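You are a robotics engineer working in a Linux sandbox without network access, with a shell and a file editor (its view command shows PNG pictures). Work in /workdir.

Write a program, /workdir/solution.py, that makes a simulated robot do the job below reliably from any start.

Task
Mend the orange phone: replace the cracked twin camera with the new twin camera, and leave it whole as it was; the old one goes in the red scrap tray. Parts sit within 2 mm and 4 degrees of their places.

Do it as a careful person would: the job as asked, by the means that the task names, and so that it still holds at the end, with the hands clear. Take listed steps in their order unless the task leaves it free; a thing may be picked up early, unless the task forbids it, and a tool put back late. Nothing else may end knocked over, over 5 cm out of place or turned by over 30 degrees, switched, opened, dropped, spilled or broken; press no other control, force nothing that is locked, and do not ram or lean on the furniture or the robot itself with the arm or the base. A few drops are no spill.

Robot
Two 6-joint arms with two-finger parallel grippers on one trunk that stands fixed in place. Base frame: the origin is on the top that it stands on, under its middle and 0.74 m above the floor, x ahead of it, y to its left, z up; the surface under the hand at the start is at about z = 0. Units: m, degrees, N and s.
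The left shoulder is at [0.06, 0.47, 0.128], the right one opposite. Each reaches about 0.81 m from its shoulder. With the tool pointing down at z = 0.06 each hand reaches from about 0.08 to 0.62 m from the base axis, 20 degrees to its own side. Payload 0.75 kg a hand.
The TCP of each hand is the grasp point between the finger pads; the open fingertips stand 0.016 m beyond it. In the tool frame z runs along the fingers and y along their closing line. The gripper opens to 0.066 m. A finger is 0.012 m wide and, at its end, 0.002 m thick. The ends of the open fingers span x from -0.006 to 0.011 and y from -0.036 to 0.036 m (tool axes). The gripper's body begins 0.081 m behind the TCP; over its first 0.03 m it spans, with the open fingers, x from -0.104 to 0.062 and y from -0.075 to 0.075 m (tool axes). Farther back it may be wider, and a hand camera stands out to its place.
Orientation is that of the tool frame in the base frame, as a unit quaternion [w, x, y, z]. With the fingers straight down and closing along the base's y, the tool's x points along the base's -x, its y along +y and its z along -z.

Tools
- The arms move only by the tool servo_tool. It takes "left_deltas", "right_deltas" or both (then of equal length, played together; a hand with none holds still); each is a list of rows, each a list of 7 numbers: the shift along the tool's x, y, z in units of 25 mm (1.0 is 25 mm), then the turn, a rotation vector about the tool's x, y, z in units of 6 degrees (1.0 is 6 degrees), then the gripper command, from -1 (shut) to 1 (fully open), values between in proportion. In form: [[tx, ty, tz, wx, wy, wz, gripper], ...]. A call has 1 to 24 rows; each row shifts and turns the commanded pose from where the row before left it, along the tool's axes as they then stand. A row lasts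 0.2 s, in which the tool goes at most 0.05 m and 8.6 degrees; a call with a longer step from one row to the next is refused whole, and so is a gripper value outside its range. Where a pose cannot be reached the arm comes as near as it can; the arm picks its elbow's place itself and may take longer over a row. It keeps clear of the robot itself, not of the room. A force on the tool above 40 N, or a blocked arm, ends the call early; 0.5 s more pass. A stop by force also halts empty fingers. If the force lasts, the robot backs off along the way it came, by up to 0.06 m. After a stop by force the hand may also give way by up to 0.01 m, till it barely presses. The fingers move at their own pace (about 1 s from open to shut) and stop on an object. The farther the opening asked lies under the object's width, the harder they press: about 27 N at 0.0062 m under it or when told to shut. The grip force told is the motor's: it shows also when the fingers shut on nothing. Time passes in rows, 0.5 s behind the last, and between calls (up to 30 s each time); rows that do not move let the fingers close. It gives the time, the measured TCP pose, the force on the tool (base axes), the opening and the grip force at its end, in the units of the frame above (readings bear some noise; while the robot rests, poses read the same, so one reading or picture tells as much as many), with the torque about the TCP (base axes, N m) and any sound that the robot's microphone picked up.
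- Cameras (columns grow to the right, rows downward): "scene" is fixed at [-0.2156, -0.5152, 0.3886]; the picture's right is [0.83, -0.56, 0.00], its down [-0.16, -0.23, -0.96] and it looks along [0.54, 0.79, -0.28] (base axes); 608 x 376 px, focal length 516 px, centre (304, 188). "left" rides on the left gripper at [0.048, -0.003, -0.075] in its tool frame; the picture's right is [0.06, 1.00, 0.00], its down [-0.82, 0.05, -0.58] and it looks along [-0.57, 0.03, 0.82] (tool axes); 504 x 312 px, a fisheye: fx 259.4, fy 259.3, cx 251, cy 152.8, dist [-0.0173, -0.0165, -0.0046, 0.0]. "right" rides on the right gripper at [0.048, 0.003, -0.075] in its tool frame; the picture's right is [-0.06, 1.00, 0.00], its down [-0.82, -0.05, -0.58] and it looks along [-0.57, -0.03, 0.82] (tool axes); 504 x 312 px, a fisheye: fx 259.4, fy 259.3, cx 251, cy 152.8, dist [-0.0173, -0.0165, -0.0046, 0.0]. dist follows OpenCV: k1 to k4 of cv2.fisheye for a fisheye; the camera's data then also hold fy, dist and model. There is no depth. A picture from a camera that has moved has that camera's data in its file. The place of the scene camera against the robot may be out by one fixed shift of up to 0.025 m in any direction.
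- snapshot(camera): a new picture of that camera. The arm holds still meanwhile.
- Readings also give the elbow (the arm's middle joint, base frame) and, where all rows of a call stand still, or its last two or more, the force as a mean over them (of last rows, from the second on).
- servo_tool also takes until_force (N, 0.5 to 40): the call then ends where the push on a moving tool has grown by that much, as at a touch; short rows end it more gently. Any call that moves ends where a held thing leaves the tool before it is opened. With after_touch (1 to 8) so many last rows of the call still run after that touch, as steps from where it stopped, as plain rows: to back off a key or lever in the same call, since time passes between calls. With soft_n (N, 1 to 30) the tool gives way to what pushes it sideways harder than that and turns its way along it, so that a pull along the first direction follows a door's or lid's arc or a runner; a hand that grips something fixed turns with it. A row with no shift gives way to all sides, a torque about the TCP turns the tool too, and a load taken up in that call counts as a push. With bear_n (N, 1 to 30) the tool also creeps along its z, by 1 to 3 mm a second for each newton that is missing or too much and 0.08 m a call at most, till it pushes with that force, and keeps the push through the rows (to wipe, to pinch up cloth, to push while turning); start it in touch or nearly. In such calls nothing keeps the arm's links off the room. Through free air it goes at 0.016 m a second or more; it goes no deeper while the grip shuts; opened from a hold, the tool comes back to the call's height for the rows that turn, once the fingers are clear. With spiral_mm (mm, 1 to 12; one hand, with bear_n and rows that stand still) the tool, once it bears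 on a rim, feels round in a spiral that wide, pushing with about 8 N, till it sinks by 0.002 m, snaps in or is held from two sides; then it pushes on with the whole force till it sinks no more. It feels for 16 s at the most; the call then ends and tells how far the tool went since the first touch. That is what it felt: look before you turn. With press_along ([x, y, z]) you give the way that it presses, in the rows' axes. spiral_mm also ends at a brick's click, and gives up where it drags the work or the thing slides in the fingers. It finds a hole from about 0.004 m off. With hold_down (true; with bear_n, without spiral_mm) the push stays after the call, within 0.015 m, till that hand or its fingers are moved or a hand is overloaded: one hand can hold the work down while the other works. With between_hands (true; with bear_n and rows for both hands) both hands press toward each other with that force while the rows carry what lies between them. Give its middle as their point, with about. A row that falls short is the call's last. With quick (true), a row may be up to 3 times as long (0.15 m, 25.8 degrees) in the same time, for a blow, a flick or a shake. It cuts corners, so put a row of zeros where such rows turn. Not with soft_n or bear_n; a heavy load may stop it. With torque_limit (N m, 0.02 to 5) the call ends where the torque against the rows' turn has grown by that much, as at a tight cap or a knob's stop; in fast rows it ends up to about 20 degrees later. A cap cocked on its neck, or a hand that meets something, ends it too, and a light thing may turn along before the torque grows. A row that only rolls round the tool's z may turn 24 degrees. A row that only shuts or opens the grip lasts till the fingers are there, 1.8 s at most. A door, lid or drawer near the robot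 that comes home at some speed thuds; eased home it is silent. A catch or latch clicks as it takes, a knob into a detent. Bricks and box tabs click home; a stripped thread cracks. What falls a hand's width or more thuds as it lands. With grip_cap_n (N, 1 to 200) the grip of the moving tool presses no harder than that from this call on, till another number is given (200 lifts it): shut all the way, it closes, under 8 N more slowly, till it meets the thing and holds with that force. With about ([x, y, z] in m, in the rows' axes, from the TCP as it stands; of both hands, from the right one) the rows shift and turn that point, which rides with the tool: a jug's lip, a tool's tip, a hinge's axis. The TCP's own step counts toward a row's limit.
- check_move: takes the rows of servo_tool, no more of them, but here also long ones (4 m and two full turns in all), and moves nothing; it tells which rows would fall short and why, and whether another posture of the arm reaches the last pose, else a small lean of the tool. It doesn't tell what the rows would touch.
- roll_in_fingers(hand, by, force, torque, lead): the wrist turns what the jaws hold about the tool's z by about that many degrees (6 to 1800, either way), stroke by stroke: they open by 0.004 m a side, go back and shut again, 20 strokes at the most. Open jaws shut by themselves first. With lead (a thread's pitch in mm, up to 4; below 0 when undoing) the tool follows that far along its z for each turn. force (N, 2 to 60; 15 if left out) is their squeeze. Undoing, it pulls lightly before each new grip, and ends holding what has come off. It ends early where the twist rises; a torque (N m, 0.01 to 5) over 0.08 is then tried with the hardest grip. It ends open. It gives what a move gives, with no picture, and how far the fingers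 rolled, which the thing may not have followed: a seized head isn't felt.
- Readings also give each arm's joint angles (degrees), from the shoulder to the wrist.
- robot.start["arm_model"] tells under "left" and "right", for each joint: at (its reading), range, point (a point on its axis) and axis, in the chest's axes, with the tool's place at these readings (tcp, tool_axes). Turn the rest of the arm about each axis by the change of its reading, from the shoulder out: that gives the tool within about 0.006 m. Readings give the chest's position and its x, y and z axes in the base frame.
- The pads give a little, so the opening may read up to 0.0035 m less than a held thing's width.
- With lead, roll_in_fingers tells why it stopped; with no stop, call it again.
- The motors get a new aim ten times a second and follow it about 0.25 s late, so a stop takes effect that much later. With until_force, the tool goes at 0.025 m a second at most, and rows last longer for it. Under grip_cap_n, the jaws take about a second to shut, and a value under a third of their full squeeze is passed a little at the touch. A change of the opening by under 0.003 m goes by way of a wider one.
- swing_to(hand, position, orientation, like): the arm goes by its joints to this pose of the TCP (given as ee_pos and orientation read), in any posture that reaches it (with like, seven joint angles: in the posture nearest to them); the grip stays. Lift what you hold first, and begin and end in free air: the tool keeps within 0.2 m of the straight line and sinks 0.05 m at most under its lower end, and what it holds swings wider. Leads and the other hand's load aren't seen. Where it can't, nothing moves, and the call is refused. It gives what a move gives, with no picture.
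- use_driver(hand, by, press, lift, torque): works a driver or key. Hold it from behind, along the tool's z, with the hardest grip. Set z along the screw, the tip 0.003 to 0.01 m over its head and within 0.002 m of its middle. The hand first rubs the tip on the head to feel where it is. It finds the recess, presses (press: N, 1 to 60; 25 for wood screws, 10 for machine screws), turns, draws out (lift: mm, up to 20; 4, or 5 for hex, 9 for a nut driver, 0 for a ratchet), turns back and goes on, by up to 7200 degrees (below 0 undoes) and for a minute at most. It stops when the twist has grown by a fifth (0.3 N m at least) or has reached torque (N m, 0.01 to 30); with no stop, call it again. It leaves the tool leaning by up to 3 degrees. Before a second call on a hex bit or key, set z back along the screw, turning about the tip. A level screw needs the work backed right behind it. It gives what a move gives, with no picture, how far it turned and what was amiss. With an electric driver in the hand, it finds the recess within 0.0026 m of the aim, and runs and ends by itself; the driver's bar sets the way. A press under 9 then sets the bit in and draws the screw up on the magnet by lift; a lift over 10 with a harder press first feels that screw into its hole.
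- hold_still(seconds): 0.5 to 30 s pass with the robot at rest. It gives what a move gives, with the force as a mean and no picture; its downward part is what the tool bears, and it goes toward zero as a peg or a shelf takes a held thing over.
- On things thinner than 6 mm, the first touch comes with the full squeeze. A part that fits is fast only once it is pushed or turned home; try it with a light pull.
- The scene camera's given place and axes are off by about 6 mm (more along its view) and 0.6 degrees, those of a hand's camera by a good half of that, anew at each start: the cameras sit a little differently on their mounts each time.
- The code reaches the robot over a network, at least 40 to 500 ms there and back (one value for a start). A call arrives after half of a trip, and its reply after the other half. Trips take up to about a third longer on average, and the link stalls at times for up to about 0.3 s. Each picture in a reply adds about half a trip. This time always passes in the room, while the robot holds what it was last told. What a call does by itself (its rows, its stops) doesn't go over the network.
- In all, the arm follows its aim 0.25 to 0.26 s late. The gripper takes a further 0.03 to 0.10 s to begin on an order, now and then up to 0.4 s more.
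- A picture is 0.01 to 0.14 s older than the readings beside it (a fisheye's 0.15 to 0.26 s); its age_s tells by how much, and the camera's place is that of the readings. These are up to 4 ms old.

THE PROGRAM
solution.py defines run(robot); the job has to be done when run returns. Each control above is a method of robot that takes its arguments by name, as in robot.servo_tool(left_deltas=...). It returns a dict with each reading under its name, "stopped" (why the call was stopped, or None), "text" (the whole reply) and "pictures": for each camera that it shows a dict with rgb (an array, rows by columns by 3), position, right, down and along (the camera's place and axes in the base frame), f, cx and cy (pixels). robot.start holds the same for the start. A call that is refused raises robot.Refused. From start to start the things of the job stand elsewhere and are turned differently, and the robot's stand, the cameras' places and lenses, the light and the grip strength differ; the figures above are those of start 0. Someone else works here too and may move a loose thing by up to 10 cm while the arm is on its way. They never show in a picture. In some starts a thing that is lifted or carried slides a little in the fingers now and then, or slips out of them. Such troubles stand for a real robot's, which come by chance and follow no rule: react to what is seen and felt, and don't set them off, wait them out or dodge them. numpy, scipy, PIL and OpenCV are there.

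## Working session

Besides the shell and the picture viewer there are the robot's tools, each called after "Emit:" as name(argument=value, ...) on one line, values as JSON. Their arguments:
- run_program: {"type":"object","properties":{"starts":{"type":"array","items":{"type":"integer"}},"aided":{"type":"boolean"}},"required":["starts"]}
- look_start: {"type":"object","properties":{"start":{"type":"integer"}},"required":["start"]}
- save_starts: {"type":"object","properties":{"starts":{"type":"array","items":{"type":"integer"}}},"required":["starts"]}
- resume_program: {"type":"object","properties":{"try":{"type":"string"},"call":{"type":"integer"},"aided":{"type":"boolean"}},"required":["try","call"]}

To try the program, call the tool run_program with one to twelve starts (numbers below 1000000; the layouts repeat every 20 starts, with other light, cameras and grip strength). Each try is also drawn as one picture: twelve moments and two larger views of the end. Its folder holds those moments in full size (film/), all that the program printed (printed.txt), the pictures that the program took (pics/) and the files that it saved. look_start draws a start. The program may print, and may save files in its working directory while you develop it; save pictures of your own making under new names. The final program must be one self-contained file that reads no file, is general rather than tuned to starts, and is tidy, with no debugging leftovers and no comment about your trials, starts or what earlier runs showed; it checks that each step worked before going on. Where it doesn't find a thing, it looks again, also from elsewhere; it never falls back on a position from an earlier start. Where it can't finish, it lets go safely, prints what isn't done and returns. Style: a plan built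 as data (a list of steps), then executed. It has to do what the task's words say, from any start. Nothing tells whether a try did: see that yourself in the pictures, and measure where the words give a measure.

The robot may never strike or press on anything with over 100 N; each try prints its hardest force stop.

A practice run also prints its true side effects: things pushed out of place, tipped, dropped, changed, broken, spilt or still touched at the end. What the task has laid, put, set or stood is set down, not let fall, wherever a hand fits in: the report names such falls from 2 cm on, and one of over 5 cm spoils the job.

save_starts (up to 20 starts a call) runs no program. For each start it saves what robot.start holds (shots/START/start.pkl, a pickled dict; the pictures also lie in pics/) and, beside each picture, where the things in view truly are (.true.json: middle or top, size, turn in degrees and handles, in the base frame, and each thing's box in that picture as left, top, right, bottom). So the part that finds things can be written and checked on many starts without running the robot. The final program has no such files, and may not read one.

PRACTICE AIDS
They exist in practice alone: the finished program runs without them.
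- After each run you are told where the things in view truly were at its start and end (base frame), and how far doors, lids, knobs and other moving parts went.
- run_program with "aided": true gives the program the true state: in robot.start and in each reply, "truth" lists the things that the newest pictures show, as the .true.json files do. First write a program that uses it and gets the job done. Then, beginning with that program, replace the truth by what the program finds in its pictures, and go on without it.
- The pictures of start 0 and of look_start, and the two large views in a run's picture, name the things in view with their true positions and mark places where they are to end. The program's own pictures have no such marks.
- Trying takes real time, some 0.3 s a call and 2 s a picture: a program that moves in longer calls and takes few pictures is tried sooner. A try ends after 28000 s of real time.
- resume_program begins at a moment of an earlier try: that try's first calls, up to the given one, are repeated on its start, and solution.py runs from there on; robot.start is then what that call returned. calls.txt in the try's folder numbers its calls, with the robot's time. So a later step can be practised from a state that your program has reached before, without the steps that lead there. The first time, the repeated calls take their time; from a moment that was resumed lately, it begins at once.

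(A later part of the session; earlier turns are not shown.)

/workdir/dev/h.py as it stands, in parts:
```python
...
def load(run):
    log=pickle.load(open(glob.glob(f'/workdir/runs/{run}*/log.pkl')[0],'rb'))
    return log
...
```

```bash
cd /workdir; cat src/c_arm.py src/d_shapes.py
```

```text
# ---------------------------------------------------------------- the arm

JOINTS = [0, 1, 3, 4, 5, 6]
FULL_OPENING = 0.066


class Trouble(Exception):
    """A step did not come out as it should."""


class Chain:
    """Kinematics of one arm."""

    def __init__(self, start, side):
        model, chest = start['arm_model'][side], np.array(start['chest position'])
        self.zero = np.radians(model['at'])[JOINTS]
        self.pivots = np.array(model['point'])[JOINTS] + chest
        self.axes = np.array(model['axis'])[JOINTS]
        self.axes /= norm(self.axes, axis=1, keepdims=True)
        self.tool = pose(model['tcp'] + chest, squared(np.array(model['tool_axes']).T))

    def forward(self, q):
        """The tool's pose and the Jacobian."""
        T, axes, pivots = np.eye(4), [], []
        turns = Rotation.from_rotvec(self.axes * (q - self.zero)[:, None]).as_matrix()
        for axis, pivot, turn in zip(self.axes, self.pivots, turns):
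            axes.append(T[:3, :3] @ axis)
            pivots.append(apply(T, pivot))
            T = T @ pose(pivot - turn @ pivot, turn)
        T = T @ self.tool
        return T, np.hstack([np.cross(axes, T[:3, 3] - np.array(pivots)), axes]).T

    def solve(self, target, q):
        for _ in range(40):
            T, J = self.forward(q)
            miss = gap(T, target)
            if np.abs(miss).max() < 1e-6:
                break
            step = np.linalg.solve(J.T @ J + 1e-6 * np.eye(6), J.T @ miss)
            q = q + step * min(1, 0.3 / np.abs(step).max())
        return q


class Arm:
    """One arm. Its pose is the reading, put right by the joints' zero errors.

    A joint stays put while its command lies within a band round it, so commands are set beyond that band.
    The band is learnt as the arm moves.
    """

    SCATTER = np.radians([0.06, 0.08, 0.09, 0.11, 0.13, 0.13])
    SHOULDER = np.eye(6)[1]

    def __init__(self, robot, side):
        self.robot, self.side = robot, side
        self.chain = Chain(robot.start, side)
        self.opening = FULL_OPENING
        self.zero_errors = np.zeros(6)
        self.middle = np.radians([0, -0.65, 0.05, 0.1, 0, 0])
        self.half = np.radians([0.15, 1.05, 0.38, 0.22, 0.2, 0.18])
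        self.kick = np.radians([[0.15, 0.25, 0.2, 0.28, 0.25, 0.25]] * 2)
        self.read(robot.start)
        self.aim = read_pose(robot.start, side)

    def read(self, reply):
        self.reply = reply
        rough = np.radians(reply[self.side + '_joint angles'])[JOINTS]
        self.q = self.chain.solve(read_pose(reply, self.side), rough) + self.zero_errors
        self.pose = self.chain.forward(self.q)[0]
        self.width = reply[self.side + '_width']

    def reach(self, T):
        return norm(T[:2, 3] - self.chain.pivots[0, :2])

    def command(self, q, side=0):
        """The command that brings the joints to q from that side. The shoulder's band grows with its load."""
        load = np.radians(self.reach(self.chain.forward(q)[0]) - 0.45) * self.SHOULDER
        return q + self.middle - 2.3 * load + side * (self.half + 1.7 * load)

    def play(self, commands, **options):
        """Send a row for each set of joint commands, and more where a step is too long."""
        rows = []
        for q in commands:
            step = gap(self.aim, self.chain.forward(q - self.zero_errors)[0])
            count = int(max(norm(step[:3]) / 0.045, norm(step[3:]) / 0.14)) + 1
            for _ in range(count):
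                aim = nudged(self.aim, step / count)
                row = twist(inv(self.aim) @ aim) / np.repeat([0.025, np.radians(6)], 3)
                rows.append(row.tolist() + [2 * self.opening / FULL_OPENING - 1])
                self.aim = aim
        for first in range(0, len(rows), 24):
            self.read(self.robot.servo_tool(**{self.side + '_deltas': rows[first:first + 24]}, **options))
            if self.reply['stopped'] or 'measured' in self.reply['text']:
                self.aim = read_pose(self.reply, self.side)
                raise Trouble('the arm stopped: ' + self.reply['text'].split('time_s')[0].strip())

    def rest(self, rows=1):
        """Leave every joint in the middle of its band."""
        self.play([self.command(self.q)] * rows)

    def grip(self, opening):
        self.opening = opening
        self.rest(2)

    def move(self, *targets, pace=0.025):
        """Go along straight lines, pace metres a row, and slow down at the end."""
        path, here = [self.q], self.pose
        for target in targets:
            step = gap(here, target)
            count = int(max(norm(step[:3]) / pace, norm(step[3:]) / 0.11)) + 1
            shares = np.arange(1, count + 1) / count
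            if target is targets[-1]:
                shares = np.r_[shares[:-1], 1 - 0.4 / count, 1 - 0.1 / count, 1]
            for share in shares:
                path.append(self.chain.solve(nudged(here, step * share), path[-1]))
            here = target
        commands, trail, side = [], self.q, np.zeros(6)
        for q in path[1:]:
            going = np.abs(q - trail) > self.SCATTER
            side, trail = np.where(going, np.sign(q - trail), side), np.where(going, q, trail)
            commands.append(self.command(q, side))
        self.play(commands)
        short = np.clip(path[-1] - self.q, -0.012, 0.012)
        self.middle = self.middle + 0.35 * short
        self.half = np.clip(self.half + 0.12 * side * short, np.radians(0.1), np.radians(2))

    def dip(self, depth, pace=0.0012):
        """Go down (or up) a few millimetres by the shoulder alone, which keeps the tool steadiest sideways."""
        turn = self.SHOULDER * -depth / self.chain.forward(self.q)[1][2, 1]
        count = int(abs(depth) / pace) + 1
        self.play([self.command(self.q + turn * k / count, np.sign(turn)) for k in range(count + 1)])

    def settle(self, target, slack, carried=np.eye(4), floor=None, tries=30):
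        """Tap single joints till the carried frame lies within the slack of the target (3 shifts, 3 turns).

        With a floor, the sideways miss is judged where a dip would bring that frame down to this height.
        """
        for left in range(tries, -1, -1):
            here, J = self.pose @ carried, self.chain.forward(self.q)[1]
            J[:3] += np.cross(J[3:].T, here[:3, 3] - self.pose[:3, 3]).T
            miss = gap(here, target)
            if floor is not None:
                drift = J[:2, 1] / J[2, 1]
                miss[:2] += drift * (here[2, 3] - floor)
                J[:2] -= np.outer(drift, J[2])
            miss, J = miss / slack, J / np.array(slack)[:, None]
            if np.abs(miss).max() <= 1 or not left:
                return np.abs(miss).max() <= 1
            options = []
            for choice in range(1, 64):
                used = [j for j in range(6) if choice >> j & 1]
                step, sway = np.zeros(6), (J[:, used] ** 2).sum(0)
                step[used] = np.linalg.solve(J[:, used].T @ J[:, used] + np.diag(0.003 * sway), J[:, used].T @ miss)
                cost = ((J @ step - miss) ** 2).sum() + sway @ (self.SCATTER[used] ** 2 + (0.25 * step[used]) ** 2)
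                options.append((cost, choice, step))
            self.tap(min(options)[2])

    def tap(self, step):
        """Turn joints by small steps with a short kick beyond their bands."""
        before, side = self.q, np.sign(step)
        way = (side > 0).astype(int), np.arange(6)
        kick = side * self.kick[way] + np.clip(step, -0.006, 0.006)
        self.play([self.command(before + step, side) + kick, self.command(before + step)])
        short = step - (self.q - before)
        self.kick[way] = np.clip(self.kick[way] + side * np.clip(0.6 * short, -0.002, 0.002), -0.004, 0.016)
        strayed = (side == 0) & (np.abs(short) > 1.5 * self.SCATTER)
        self.middle = self.middle + 0.5 * short * strayed


# ---------------------------------------------------------------- the things, in mm, x along the phone

SIDES = (1, -1)
CORNERS = [(a, b) for a in SIDES for b in SIDES]


def disc(x, y, r):
    return x, y, r, r, r


def beside_ribbon(points, normals):
    return np.abs(points[:, 1] + 20) > 6


HOLDER_EDGES = ([((0, 0, 95.05, 65.05, 8.7), 12.1, None, NOT_GREEN, 3.5)]
                + [(disc(a * 82.9, b * 53.95, 4), 13.7, 13.7, BRIGHT, 2.5) for a, b in CORNERS]
                + [((0, b * 51.2, 44.4, 8.2, 1), 20.8, None, -WARM, 3) for b in SIDES])
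HOLDER_BLOCKS = ([((0, 0, 81, 40, 11), 12, 20.5), ((0, 78, 10, 17, 1), 5, 25)]
                 + [((0, b * 51.2, 44.4, 8.2, 1), 12, 20.8) for b in SIDES])
INNER_EDGES = ([((-24.4, 0, 32.6, 31, 0), 22, 22, BRIGHT, 3, beside_ribbon),
                ((-20.2, -20, 42.3, 4.4, 0), 22.3, 22.3, WARM, 3, lambda p, n: p[:, 0] < 20),
                ((47, 0, 10.1, 17.15, 0), 20.3, 20.3, WARM, 2)]
               + [(disc(47 + a * 20, b * 27, 1.8), 20.7, 20.7, WARM, 1.4) for a, b in CORNERS])
HOLDER = Shape(HOLDER_EDGES, HOLDER_BLOCKS)
OPEN_PHONE = Shape(HOLDER_EDGES + INNER_EDGES, HOLDER_BLOCKS)
COVER = Shape([((0, 0, 78, 37, 9.2), 1.5, 1.5, WARM, 3),
               ((47.1, 0, 13.3, 20.4, 3.6), 5.6, 1.5, -WARM, 2.5),
               (disc(-3.9, 0, 16.8), 17.3, None, -WARM, 2.5)],
              [((0, 0, 78, 37, 9.2), 0, 1.5), ((47.1, 0, 12.5, 19.6, 3.6), 1.5, 5.6), (disc(-3.9, 0, 16.8), 1.5, 17.3)])
BRACKET = Shape([((0, 0, 24, 31, 4.3), 1, 1, BRIGHT, 2)] + [(disc(0, b * 7, 5.07), 5.5, 6, -BRIGHT, 1.5) for b in SIDES],
                [((0, 0, 24, 31, 4.3), 0, 1), ((0, 0, 11, 18, 2), 1, 5.4)])
CAMERA = Shape([((0, 0, 7.95, 15, 1.9), 6, 6, -BRIGHT, 1)], [((0, 0, 8, 15, 1.9), 0, 6)])
REST = Shape([((0, 0, 35, 40, 3), 7, None, NOT_GREEN, 2.5)])
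```

```bash
cd /workdir; cat src/x_log.py src/x_exp3.py dev/h.py dev/lm.py dev/mk.sh
```

```text
import pickle
np.set_printoptions(precision=2, suppress=True, linewidth=200)
LOG = {'pics': [], 'calls': []}
_play = Arm.play
def play(self, commands, **options):
    before = self.q
    try:
        _play(self, commands, **options)
    finally:
        if self.side == 'left':
            import sys
            LOG['calls'].append(dict(by=sys._getframe(1).f_code.co_name, before=before, commands=np.array(commands), q=self.q, pose=self.pose, middle=self.middle.copy(), half=self.half.copy(), kick=self.kick.copy(),
                                     t=self.reply['time_s'], F=self.reply['left_wrist_force'], width=self.width, text=self.reply['text'].split('time_s')[0]))
Arm.play = play
def tw(T): t = twist(T); return np.r_[t[:3] * 1000, np.degrees(t[3:])]
def six(t): return np.r_[t[:3] * 1000, np.degrees(t[3:])]
def dump(): pickle.dump(LOG, open('log.pkl', 'wb'))

CN=pose([.048,-.0029,-.0742],squared(np.array([[.0599,-.8166,-.574],[.9982,.0491,.0342],[.0003,-.5751,.8181]])))
def hand(x,y,z,yaw=0,pitch=0):
    return pose((x,y,z),Rotation.from_euler('ZY',[yaw,pitch],degrees=True).as_matrix())@FINGERS_DOWN@pose(-TIP)
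def run(robot):
    try: go(robot)
    finally: dump()
def go(robot):
    LOG['start']=robot.start
    T={t['name']:t for t in robot.start['truth']}
    S={'PH':flat(*T['orange phone cover']['centre'][:2])}
    P=Picture(robot.start['pictures']['left']); tool=P.fit(Fingers(.066),inv(CN),(.004,.006),(14,10,6,4,2.5,2)).place
    b=Arm(robot,'right'); b.move(hand(.25,-.35,.24))
    a=Arm(robot,'left'); a.read(b.reply); a.zero_errors=np.radians([0,0,0,0,0,2.5]); a.read(b.reply)
    SEAT={'cover':flat(0,0,.0227),'bracket':flat(.047,0,.0213),'old':flat(.047,0,.018)}; SH={'cover':COVER,'bracket':BRACKET,'old':CAMERA}
    def look(tag,shape=HOLDER,part=None,hold=None,wide=False,say=True):
        r=robot.snapshot(camera='left'); d=r['pictures']['left']; P=Picture(d); P.mask_fingers(tool,a.width)
        others=[(SH[part],tool@hold)] if hold is not None else []
        f=P.fit(shape,tool@inv(a.pose)@S['PH'],(.01,.05) if wide else (.002,.01),(14,10,8,6,4,2.5,2) if wide else (4,2.5,2),others)
        if f.share>.5 and f.count>30: S['PH']=a.pose@inv(tool)@f.place
        msg=''
        if part:
            X=tool@hold if hold is not None else f.place@SEAT[part]
            if part!='old': g=P.fit(SH[part],X,(.002,.03)); X=g.place; msg='vis %.2f'%g.share
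            msg+=' rel %s'%tw(inv(f.place@SEAT[part])@X); S['hold']=inv(tool)@X
        t=[(np.round((np.array(t['centre'])-T['orange phone cover']['centre']*np.array([1,1,0]))*1000).astype(int).tolist(),t['yaw'],t['tilt']) for t in r['truth'] if part and {'old':'cracked'}.get(part,part) in t['name']]
        if say: print(len(LOG['pics']),tag,'%.2f'%f.share,msg,t,'F',a.reply['left_wrist_force'][2],a.reply['text'].split('time_s')[0])
        LOG['pics'].append(dict(d=d,tag=tag,place=f.place,tool=tool,width=a.width,truth=r['truth'],pose=a.pose,q=a.q))
    FINE=np.r_[.0003,.0003,.0008,np.radians([1,1,.4])]
    def H(x,y,z,yaw=0,pitch=0): return S['PH']@hand(x/1000,y/1000,z/1000,yaw,pitch)
    def trial(part,x,z,top,opening,shape,offs,entry):
        a.opening=opening
        a.move(H(x,0,top+25)); look('over',wide=True,say=False)
        for off in offs:
            a.move(H(x,0,top+5)); a.rest(); look('near',shape,say=False); a.settle(H(x,0,top+3),FINE*3); a.move(H(x,0,z),pace=.004); a.settle(H(x,0,z),FINE*1.5); a.grip(0)
            look('held',shape,part,say=False); hold=S['hold']
            a.dip(-(entry+3)*MM); a.rest(); look('up',shape,part,hold,say=False); hold=S['hold']
            tg=S['PH']@SEAT[part]@flat(off[0]*MM,off[1]*MM,(entry+2)*MM,np.radians(off[2])); n=len(LOG['calls'])
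            ok=a.settle(tg,FINE if part!='cover' else np.r_[FINE[:3],np.radians([.7,.4,.2])],hold,floor=tg[2,3]-2*MM); print('== %s'%part,off,'settle',ok,len(LOG['calls'])-n)
            look('hover',shape,part,hold); z0=(a.pose@hold)[2,3]-(S['PH']@SEAT[part])[2,3]
            a.dip(z0+3*MM); look('down',shape,part,hold); a.grip(opening); a.move(H(x,0,top+12),pace=.006); a.rest(); look('free',shape,part)
        a.move(H(x,0,top+5)); a.rest(); look('near',shape,say=False); a.settle(H(x,0,top+3),FINE*3); a.move(H(x,0,z),pace=.004); a.settle(H(x,0,z),FINE*1.5); a.grip(0); a.dip(-.006)
    def put(x,y,z,zc,opening):
        a.move(H(x,y,zc)); a.move(H(x,y,z+5),pace=.01); a.dip(.006); a.grip(opening); a.move(H(x,y,70))
    a.move(H(10,0,110,0,20)); look('survey',wide=True)
    trial('cover',-4,28.5,40,.05,HOLDER,[(0,0,0),(1,0,0),(0,1,0),(-1.5,0,0),(0,-1.5,0),(0,0,1),(2.5,0,0)],4)
    a.move(H(-4,0,60)); put(-4,150,6,60,.05)
    trial('bracket',47,23.6,27,.046,OPEN_PHONE,[(0,0,0),(1,0,0),(0,1,0),(-1.5,0,0),(0,-1.5,0),(0,0,3),(2.5,0,0)],5)
    a.move(H(47,0,55)); put(-130,0,3,55,.046)
    trial('old',47,21.8,26,.040,OPEN_PHONE,[(0,0,0),(.7,0,0),(0,.7,0),(-1.1,0,0),(0,-1.1,0),(0,0,3),(1.6,0,0),(0,1.6,0),(-2.2,0,0)],2.5)
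import pickle,glob,sys,os,json
exec(open('/workdir/src/a_geom.py').read()); exec(open('/workdir/src/b_see.py').read()); exec(open('/workdir/src/c_arm.py').read()); exec(open('/workdir/src/d_shapes.py').read())
np.set_printoptions(precision=3, suppress=True, linewidth=200)
def campose(d): return pose(d['position'],squared(np.array([d['right'],d['down'],d['along']]).T))
CN=pose([.048,-.0029,-.0742],squared(np.array([[.0599,-.8166,-.574],[.9982,.0491,.0342],[.0003,-.5751,.8181]])))
def tw(T): t=twist(T); return np.r_[t[:3]*1000,np.degrees(t[3:])]
def draw(P,items,sc=2,crop=None,gamma=0.8):
    im=np.uint8(255*np.clip(P.rgb[...,::-1]/230,0,1)**gamma)
    im[P.clear==0]=im[P.clear==0]//2+[40,0,0]
    im=cv2.resize(im,None,fx=sc,fy=sc,interpolation=cv2.INTER_CUBIC)
    for shape,place,*o in items:
        ol=shape.outline(place,*o)
        if not len(ol[0]): continue
        p,f,a,s,g=P.edges(place,ol,2); at=P.project(apply(place,p)); good=(np.abs(((at-f)*a).sum(1))<.8)&(s>3.5)
        for u,k in zip(at,good): cv2.circle(im,tuple(np.round(((u+.5)*sc-.5)*8).astype(int)),8,(0,255,0) if k else (0,0,255),-1,cv2.LINE_AA,3)
    if crop is not None: im=im[int(crop[1]*sc):int(crop[3]*sc),int(crop[0]*sc):int(crop[2]*sc)]
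    return im
def sheet(ims,cols,path='/workdir/dev/a.png'):
    ims=list(ims)
    while len(ims)%cols: ims.append(np.zeros_like(ims[0]))
    cv2.imwrite(path,np.vstack([np.hstack(ims[i:i+cols]) for i in range(0,len(ims),cols)]))
def ortho(P,place,c,half,z,res,grid=0.005,gamma=0.6):
    xs=np.arange(half[0],-half[0],-res)+c[0]; ys=np.arange(half[1],-half[1],-res)+c[1]
    X,Y=np.meshgrid(xs,ys,indexing='ij'); Q=np.stack([X,Y,np.full_like(X,z)],-1)
    im=P.sample(P.project(apply(place,Q)),getattr(P,'raw',None)); im=np.uint8(255*np.clip(im[...,::-1]/230,0,1)**gamma).copy()
    if grid:
        for gx in np.arange(-int(half[0]/grid),int(half[0]/grid)+1)*grid:
            for gy in np.arange(-int(half[1]/grid),int(half[1]/grid)+1)*grid:
                cv2.circle(im,(int(round((half[1]-gy)/res)),int(round((half[0]-gx)/res))),1 if abs(gx)+abs(gy)>1e-9 else 3,(0,255,255),-1)
    return im
def load(run):
    log=pickle.load(open(glob.glob(f'/workdir/runs/{run}*/log.pkl')[0],'rb'))
    return log
def pic(e,mask=True):
    P=Picture(e['d']); r=np.float32(e['d']['rgb']); P.raw=r*P.rgb.mean()/r.mean()
    if mask: P.mask_fingers(e['tool'],e['width'])
    return P
from h import *
run,cols,sc=sys.argv[1],int(sys.argv[2]),float(sys.argv[3])
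log=pickle.load(open(glob.glob(f'runs/{run}*/log.pkl')[0],'rb'))['pics']; ims=[]
crop=None
for a in sys.argv[4:]:
    if ',' in a: crop=list(map(int,a.split(','))); continue
    i=int(a); im=log[i]['d']['rgb'][...,::-1]
    im=np.uint8(255*np.clip(im/np.percentile(im,98),0,1)**0.7)
    if crop: im=im[crop[1]:crop[3],crop[0]:crop[2]]
    im=cv2.resize(im,None,fx=sc,fy=sc,interpolation=cv2.INTER_CUBIC)
    cv2.putText(im,f"{i} {log[i].get('tag','')}",(5,15),0,0.5,(0,255,255),1); ims.append(im)
sheet(ims,cols)
#!/bin/sh
cd /workdir; out=solution.py; : > $out
for f in "$@"; do cat src/$f.py >> $out; done
python3 -c "import ast;ast.parse(open('solution.py').read())" && wc -l $out
```

```bash
cd /workdir; cut -c1-230 runs/009_start0/printed.txt | head -60
```

```text
0 survey 0.94  [] F -5.7 
== cover (0, 0, 0) settle True 4
5 hover 1.00 vis 1.00 rel [-0.02 -0.46  6.4   0.33 -0.29 -0.11] [([1, 0, 38], -90.0, 0)] F -0.3 
6 down 0.99 vis 1.00 rel [-0.62 -0.49 -0.06  0.69 -0.28 -0.07] [([0, 0, 31], -90.0, 0)] F 4.6 
7 free 0.90 vis 1.00 rel [-0.44 -0.14  0.07 -0.05 -0.14 -0.12] [([0, 0, 31], -90.0, 0)] F -1.3 
== cover (1, 0, 0) settle True 3
11 hover 1.00 vis 1.00 rel [ 1.44 -0.3   4.96  0.03 -0.4  -0.08] [([2, 0, 36], -90.0, 1)] F -2.6 
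12 down 0.98 vis 1.00 rel [ 1.72 -0.27  2.69  0.35 -2.46 -0.09] [([2, 0, 34], -90.0, 2)] F 8.3 
13 free 0.80 vis 1.00 rel [ 1.8   0.15  2.78  0.02 -2.43 -0.05] [([2, 0, 34], -90.0, 2)] F -3.1 
== cover (0, 1, 0) settle False 30
17 hover 1.00 vis 1.00 rel [ 0.65  0.39  3.43  1.59 -1.51 -0.18] [([1, 1, 35], -90.0, 2)] F -3.7 
18 down 1.00 vis 1.00 rel [-0.23 -0.71  0.25  1.4  -0.27 -0.2 ] [([0, 0, 32], -90.0, 1)] F 4.0 
19 free 0.83 vis 1.00 rel [-0.4  -0.18  0.06 -0.05 -0.11 -0.27] [([0, 0, 31], -90.0, 0)] F -0.4 
== cover (-1.5, 0, 0) settle False 30
23 hover 1.00 vis 1.00 rel [-2.25 -1.22  5.9   0.66 -0.14 -0.02] [([-2, -1, 37], -90.0, 0)] F -1.4 
24 down 0.97 vis 0.99 rel [-0.55 -0.53  0.06  0.98 -0.03  0.06] [([0, 0, 31], -90.0, 0)] F 6.7 
25 free 0.87 vis 1.00 rel [-0.28 -0.14  0.07 -0.07 -0.09  0.08] [([0, 0, 31], -90.0, 0)] F 0.8 
== cover (0, -1.5, 0) settle True 23
29 hover 1.00 vis 0.98 rel [ 0.02 -2.31  6.1   0.13 -0.15 -0.01] [([1, -2, 37], -90.0, 0)] F -4.4 
30 down 0.98 vis 0.99 rel [-0.31 -0.5  -0.05  0.77 -0.21  0.08] [([0, 0, 31], -90.0, 0)] F 10.4 
31 free 0.87 vis 1.00 rel [-0.34 -0.13  0.04 -0.11 -0.13  0.05] [([0, 0, 31], -90.0, 0)] F -1.6 
== cover (0, 0, 1) settle False 30
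35 hover 1.00 vis 1.00 rel [ 0.51 -0.11  5.85  0.02 -0.55  0.69] [([1, 1, 37], -89.0, 1)] F -3.3 
36 down 1.00 vis 1.00 rel [-0.02 -0.17  0.56  0.42 -0.62  0.65] [([0, 0, 32], -89.0, 1)] F 5.9 
37 free 0.80 vis 1.00 rel [-0.25  0.07  1.21 -0.08 -0.12  0.4 ] [([0, 0, 33], -90.0, 0)] F -1.1 
== cover (2.5, 0, 0) settle True 8
41 hover 1.00 vis 1.00 rel [ 3.08 -0.73  5.42 -0.25 -0.28 -0.08] [([4, 0, 37], -90.0, 1)] F 0.0 
42 down 1.00 vis 1.00 rel [ 3.45 -0.84  2.66  0.36 -2.4  -0.17] [([3, 0, 34], -90.0, 2)] F 7.0 
43 free 0.76 vis 0.27 rel [1.1  4.14 1.27 0.48 1.09 2.98] [([5, 5, 35], -86.0, 2)] F -1.7 
== bracket (0, 0, 0) settle True 7
49 hover 1.00 vis 1.00 rel [ 0.3  -0.06  6.92 -0.44 -0.47 -0.1 ] [([48, 0, 31], -90.0, 0)] F -0.6 
50 down 0.99 vis 0.97 rel [-0.09 -0.03 -0.14  0.2  -0.41 -0.03] [([47, 0, 24], -90.0, 0)] F 3.9 
51 free 0.58 vis 1.00 rel [-0.12 -0.11 -0.01  0.3  -0.33  0.03] [([47, 0, 24], -90.0, 0)] F -1.3 
== bracket (1, 0, 0) settle True 5
55 hover 0.99 vis 0.99 rel [ 1.19  0.03  7.11 -0.39 -1.35 -0.13] [([48, 0, 31], -90.0, 1)] F -1.6 
56 down 0.99 vis 0.96 rel [-0.1  -0.04 -0.1   0.09 -0.46 -0.19] [([47, 0, 24], -90.0, 0)] F 4.4 
57 free 0.58 vis 0.98 rel [-0.11 -0.12 -0.02  0.22 -0.39 -0.21] [([47, 0, 24], -90.0, 0)] F -0.6 
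== bracket (0, 1, 0) settle True 12
61 hover 0.98 vis 0.99 rel [ 0.52  0.85  7.23 -0.48 -0.87 -0.08] [([48, 1, 31], -90.0, 1)] F -1.7 
62 down 0.98 vis 0.97 rel [-0.03  0.19  0.03  0.31 -0.43 -0.07] [([47, 0, 24], -90.0, 0)] F 2.6 
63 free 0.61 vis 0.99 rel [-0.09 -0.06 -0.05  0.15 -0.32 -0.16] [([47, 0, 24], -90.0, 0)] F 0.4 
== bracket (-1.5, 0, 0) settle True 4
67 hover 0.98 vis 1.00 rel [-1.22  0.    7.09 -0.79 -0.69  0.1 ] [([46, 0, 31], -90.0, 1)] F 0.1 
68 down 0.98 vis 1.00 rel [-0.74  0.47  0.31 -0.06 -0.57  0.22] [([46, 0, 24], -90.0, 0)] F 4.4 
69 free 0.61 vis 1.00 rel [-0.13 -0.07 -0.    0.25 -0.29  0.15] [([47, 0, 24], -90.0, 0)] F 0.4 
== bracket (0, -1.5, 0) settle True 5
73 hover 0.99 vis 1.00 rel [-0.03 -1.59  6.24 -1.03 -0.59 -0.1 ] [([47, -1, 30], -90.0, 1)] F 0.4 
74 down 0.99 vis 0.98 rel [-0.1  -0.03 -0.1  -0.15 -0.59 -0.05] [([47, 0, 24], -90.0, 0)] F 4.7 
75 free 0.60 vis 0.98 rel [-0.14 -0.05 -0.01  0.18 -0.3  -0.09] [([47, 0, 24], -90.0, 0)] F 2.2 
== bracket (0, 0, 3) settle True 27
79 hover 0.99 vis 1.00 rel [ 0.02 -0.29  7.29 -0.32 -0.97  3.05] [([47, 0, 31], -87.0, 1)] F -2.3 
80 down 0.98 vis 1.00 rel [-0.11 -0.06 -0.01  0.07 -0.63  3.  ] [([47, 0, 24], -87.0, 0)] F 4.0 
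81 free 0.61 vis 1.00 rel [-0.17 -0.11  0.1  -0.1  -0.25  2.72] [([47, 0, 24], -87.0, 0)] F -2.0 
== bracket (2.5, 0, 0) settle False 30
85 hover 0.98 vis 0.88 rel [ 2.87 -0.75  7.93 -0.08 -1.46 -0.31] [([50, -1, 32], -90.0, 2)] F -2.0 
86 down 0.99 vis 0.98 rel [ 2.31 -1.05  3.42  0.49  0.82 -0.81] [([50, -1, 27], -91.0, 1)] F 4.3 
87 free 0.62 vis 1.00 rel [-0.09  0.29  1.23  0.36 -0.32 -1.42] [([47, 0, 25], -92.0, 0)] F -3.3 
== old (0, 0, 0) settle True 11
93 hover 0.95  rel [ 0.04 -0.27  4.55 -0.69 -0.85  0.3 ] [([47, 0, 26], -90.0, 1)] F -2.4 
94 down 0.94  rel [-0.38  0.19  0.73 -0.26 -0.4   0.35] [([47, 0, 23], -90.0, 0)] F 2.1 
```

View /workdir/start0/pics/000_scene.png

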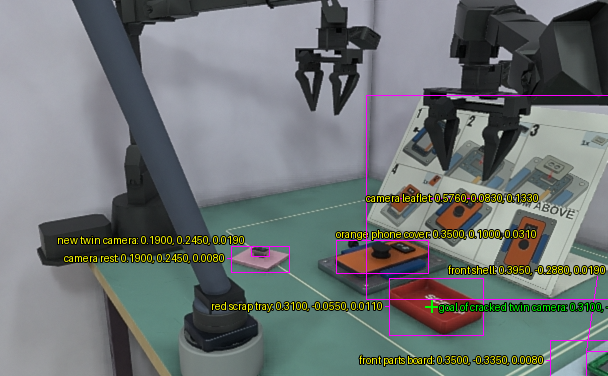

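```bash
cd /workdir; python3 dev/lm.py 008_start2 3 1 0 1 2 3 4 5 7 11 12; ls shots; ls shots/3 shots/3/pics; cat shots/3/pics/*scene*.true.json | head -80
```

```text
0
1
10
11
12
13
14
15
16
17
18
19
2
3
4
5
6
7
8
9
shots/3:
pics
start.pkl

shots/3/pics:
000_left.json
000_left.png
000_left.true.json
000_right.json
000_right.png
000_right.true.json
000_scene.json
000_scene.png
000_scene.true.json
{"time_s": 0.0, "things": [{"name": "new twin camera", "centre": [0.167, 0.175, 0.019], "size": [0.03, 0.016, 0.008], "yaw": -54.0, "tilt": 0, "foot_top_z": [0.015, 0.023], "box": [264, 261, 283, 269]}, {"name": "orange phone cover", "centre": [0.35, 0.1, 0.031], "size": [0.074, 0.156, 0.018], "yaw": -90.0, "tilt": 0, "foot_top_z": [0.023, 0.04], "box": [335, 233, 418, 265]}, {"name": "cracked twin camera", "centre": [0.397, 0.1, 0.022], "size": [0.03, 0.016, 0.008], "yaw": -90.0, "tilt": 0, "foot_top_z": [0.018, 0.026]}, {"name": "scrap", "top": [0.31, -0.055, 0.004], "size": [0.104, 0.079], "yaw": -90.0}, {"name": "red scrap tray", "centre": [0.31, -0.055, 0.011], "size": [0.11, 0.085, 0.022], "yaw": -90.0, "tilt": 0, "foot_top_z": [0.0, 0.022], "box": [393, 267, 480, 316]}, {"name": "camera rest", "centre": [0.167, 0.175, 0.008], "size": [0.08, 0.07, 0.015], "yaw": -54.0, "tilt": 0, "foot_top_z": [0.0, 0.015], "box": [258, 261, 301, 285]}, {"name": "camera leaflet", "centre": [0.61, 0.093, 0.133], "size": [0.42, 0.193, 0.265], "yaw": -92.0, "tilt": 0, "foot_top_z": [0.0, 0.265], "box": [358, 96, 580, 273]}, {"name": "front shell", "centre": [0.395, -0.288, 0.019], "size": [0.054, 0.126, 0.008], "yaw": -90.0, "tilt": 0, "foot_top_z": [0.015, 0.024], "box": [579, 308, 608, 348]}, {"name": "rubber keypad", "centre": [0.27, -0.288, 0.017], "size": [0.044, 0.046, 0.003], "yaw":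 -90.0, "tilt": 0, "foot_top_z": [0.015, 0.018], "box": [553, 348, 606, 376]}, {"name": "front parts board", "centre": [0.35, -0.335, 0.008], "size": [0.19, 0.24, 0.015], "yaw": -90.0, "tilt": 0, "foot_top_z": [0.0, 0.015], "box": [524, 303, 608, 376]}, {"name": "logic board", "centre": [0.395, -0.382, 0.017], "size": [0.049, 0.121, 0.005], "yaw": -90.0, "tilt": 0, "foot_top_z": [0.015, 0.02]}, {"name": "small display", "centre": [0.27, -0.382, 0.017], "size": [0.04, 0.05, 0.003], "yaw": -90.0, "tilt": 0, "foot_top_z": [0.015, 0.018]}]}
```

View /workdir/dev/a.png

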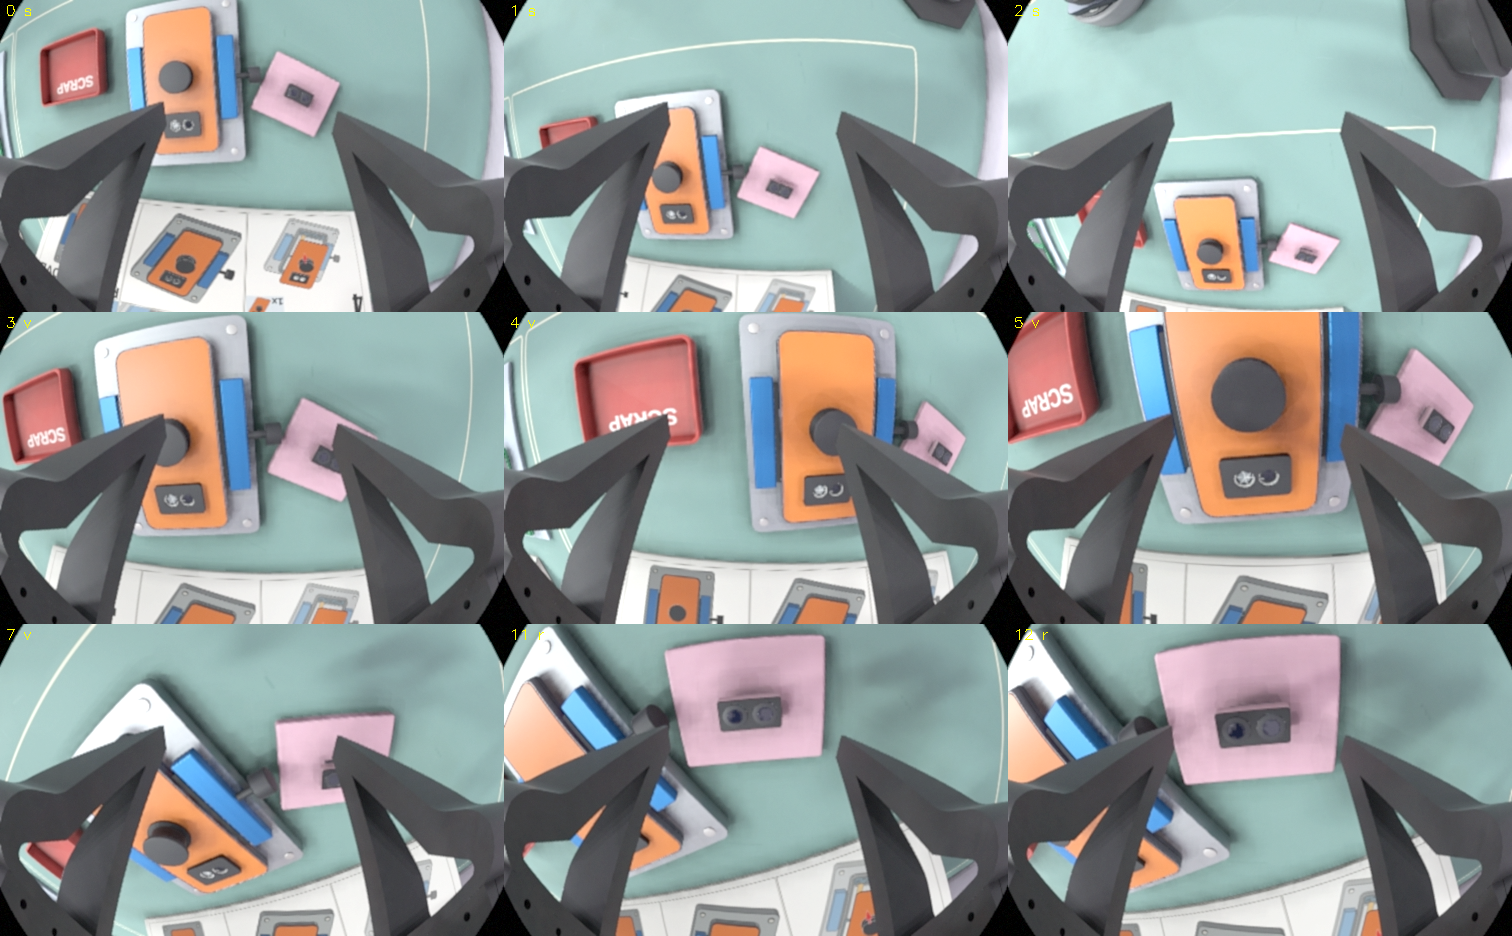

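```bash
cd /workdir; ls runs/009_start0 runs/007_start0; head -c 1500 runs/009_start0/calls.txt; echo; grep -il "click" runs/00*/*.txt; python3 - <<'E'
import pickle
L=pickle.load(open('runs/009_start0/log.pkl','rb'))
import collections
print(collections.Counter(c['text'] for c in L['calls']).most_common(10))
print(L['start']['text'][:3000])
print(L['start'].keys())
E
```

```text
runs/007_start0:
calls.txt
film
film.png
log.pkl
pics
printed.txt
solution.py

runs/009_start0:
calls.txt
film
film.png
log.pkl
pics
printed.txt
solution.py
1 3.7 s servo_tool
2 6.7 s servo_tool
3 7.0 s snapshot
4 9.1 s servo_tool
5 9.4 s snapshot
6 10.9 s servo_tool
7 11.9 s servo_tool
8 12.2 s snapshot
9 13.5 s servo_tool
10 15.7 s servo_tool
11 16.8 s servo_tool
12 18.0 s servo_tool
13 19.2 s servo_tool
14 20.3 s servo_tool
15 20.6 s snapshot
16 22.9 s servo_tool
17 23.8 s servo_tool
18 24.1 s snapshot
19 25.4 s servo_tool
20 26.6 s servo_tool
21 27.8 s servo_tool
22 28.9 s servo_tool
23 29.1 s snapshot
24 31.9 s servo_tool
25 32.1 s snapshot
26 33.4 s servo_tool
27 35.6 s servo_tool
28 36.5 s servo_tool
29 36.8 s snapshot
30 38.3 s servo_tool
31 39.3 s servo_tool
32 39.5 s snapshot
33 40.8 s servo_tool
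34 42.8 s servo_tool
35 43.9 s servo_tool
36 45.1 s servo_tool
37 46.2 s servo_tool
38 47.4 s servo_tool
39 47.6 s snapshot
40 49.9 s servo_tool
41 50.9 s servo_tool
42 51.1 s snapshot
43 52.5 s servo_tool
44 53.6 s servo_tool
45 54.9 s servo_tool
46 55.1 s snapshot
47 57.7 s servo_tool
48 57.9 s snapshot
49 59.3 s servo_tool
50 61.2 s servo_tool
51 62.2 s servo_tool
52 62.4 s snapshot
53 63.9 s servo_tool
54 64.9 s servo_tool
55 65.1 s snapshot
56 66.4 s servo_tool
57 68.4 s servo_tool
58 69.6 s servo_tool
59 70.7 s servo_tool
60 71.9 s servo_tool
61 73.0 s servo_tool
62 73.3 s snapshot
63 75.8 s servo_tool
64 76.9 s servo_tool
65 77.1 s snapshot
66 78.5 s servo_tool
67 79.6 s servo_tool
68 80.8 s servo_tool
69 81.9 s servo_tool
70 83.1 s servo_tool
71 84.3 s servo_tool
72 85.5 s servo_tool
73 86.6 s servo_tool
74 87.8 s servo
[('', 639)]
time_s: 0.0
left_ee_pos: [0.336, 0.2501, 0.2675]
left_orientation: [-0.004, 0.0, 1.0, 0.004]
left_wrist_force: [-0.3, -0.2, -0.3]
left_torque: [-0.06, 0.0, 0.05]
left_width: 0.0658
left_finger_force: 0.1
left_joint angles: [38.6, -0.4, 0.0, 83.0, -0.1, 98.0, 38.5]
left_elbow: [0.105, 0.4346, 0.4282]
right_ee_pos: [0.3488, -0.0616, 0.2161]
right_orientation: [-0.004, -0.001, 1.0, -0.006]
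right_wrist_force: [0.3, -0.6, -0.3]
right_torque: [0.07, -0.03, -0.01]
right_width: 0.066
right_finger_force: 0.1
right_joint angles: [54.7, 32.3, 0.0, 45.0, 0.0, 103.6, 54.6]
right_elbow: [0.1832, -0.2966, 0.3519]
chest position: [0.0, 0.0001, 0.128]
chest axes: [[1.0, 0.0, 0.0], [0.0, 1.0, 0.0], [0.0, 0.0, 1.0]]
dict_keys(['stopped', 'text', 'time_s', 'left_ee_pos', 'left_orientation', 'left_wrist_force', 'left_torque', 'left_width', 'left_finger_force', 'left_joint angles', 'left_elbow', 'right_ee_pos', 'right_orientation', 'right_wrist_force', 'right_torque', 'right_width', 'right_finger_force', 'right_joint angles', 'right_elbow', 'chest position', 'chest axes', 'truth', 'pictures', 'arm_model'])
```

```bash
cd /workdir; python3 - <<'E'
import cv2,numpy as np,pickle
ims=[]
for s in (0,4,9,13):
    d=pickle.load(open(f'shots/{s}/start.pkl','rb'))
    im=d['pictures']['scene']['rgb'][80:300,330:608,::-1]
    ims.append(cv2.resize(im,None,fx=2.6,fy=2.6,interpolation=cv2.INTER_CUBIC))
cv2.imwrite('dev/a.png',np.vstack([np.hstack(ims[:2]),np.hstack(ims[2:])]))
E
ls pics | head; grep -i -n "sound\|click\|heard" runs/*/printed.txt | head
```

```text
(no output)
```

View /workdir/dev/a.png

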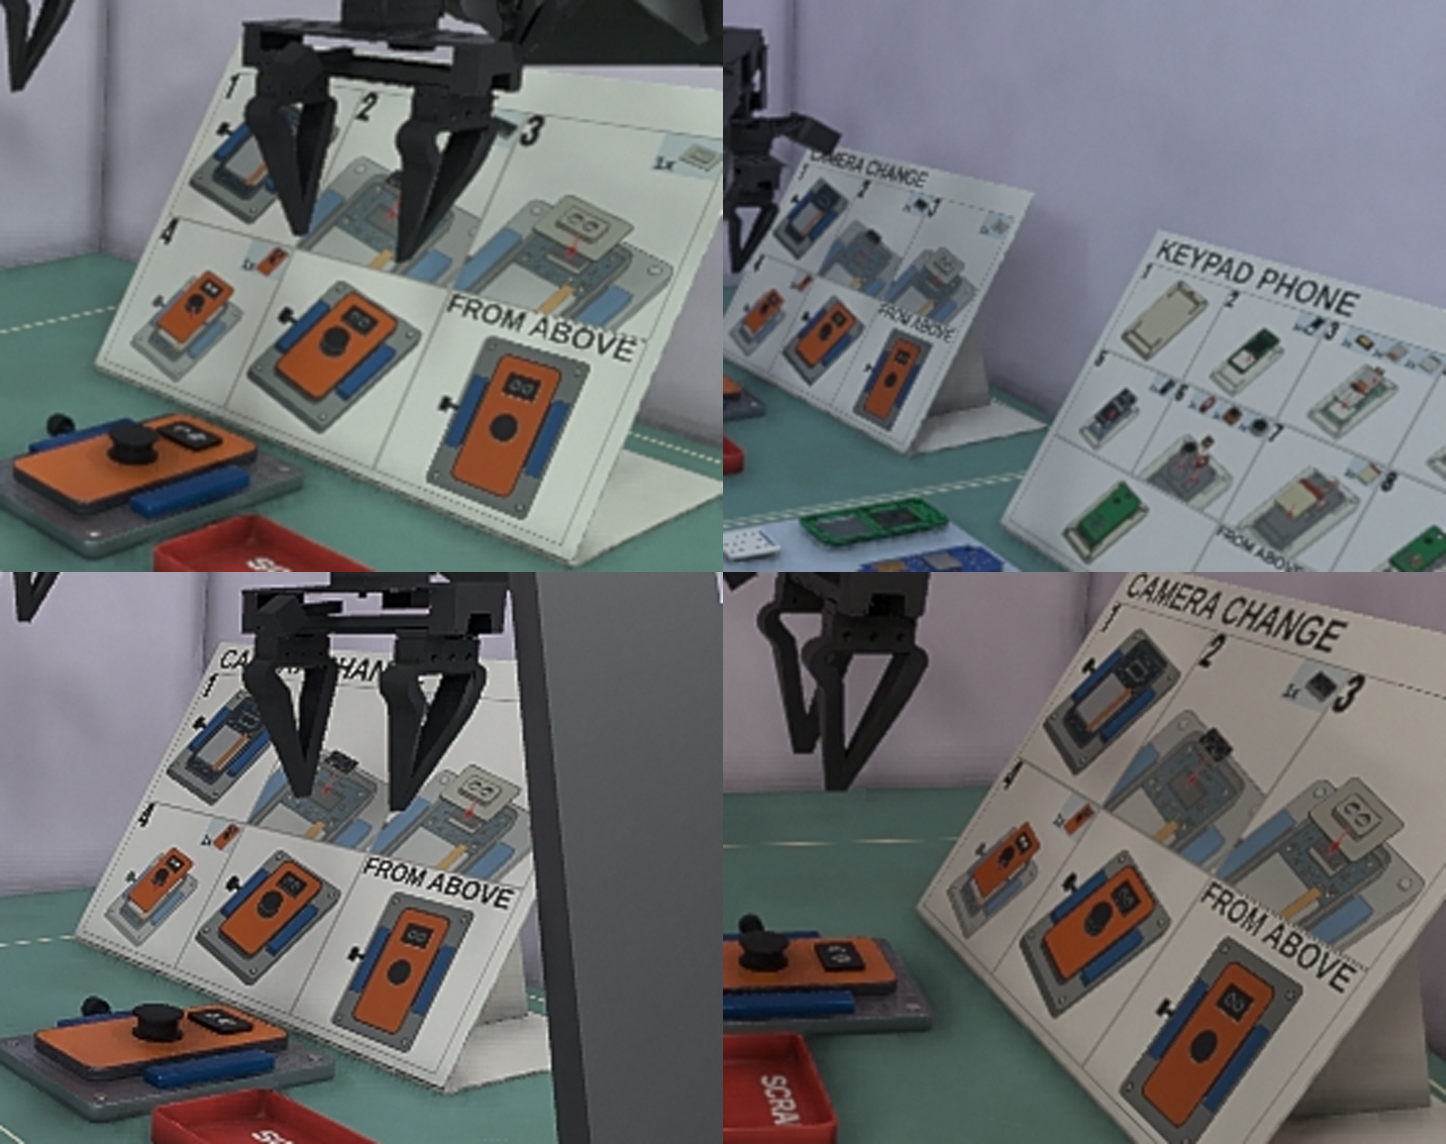

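```bash
cd /workdir; python3 dev/lm.py 009 4 2.6 180,60,325,190 89 90 91 92 93 94 95 96 101 107 113 119
```

```text
(no output)
```

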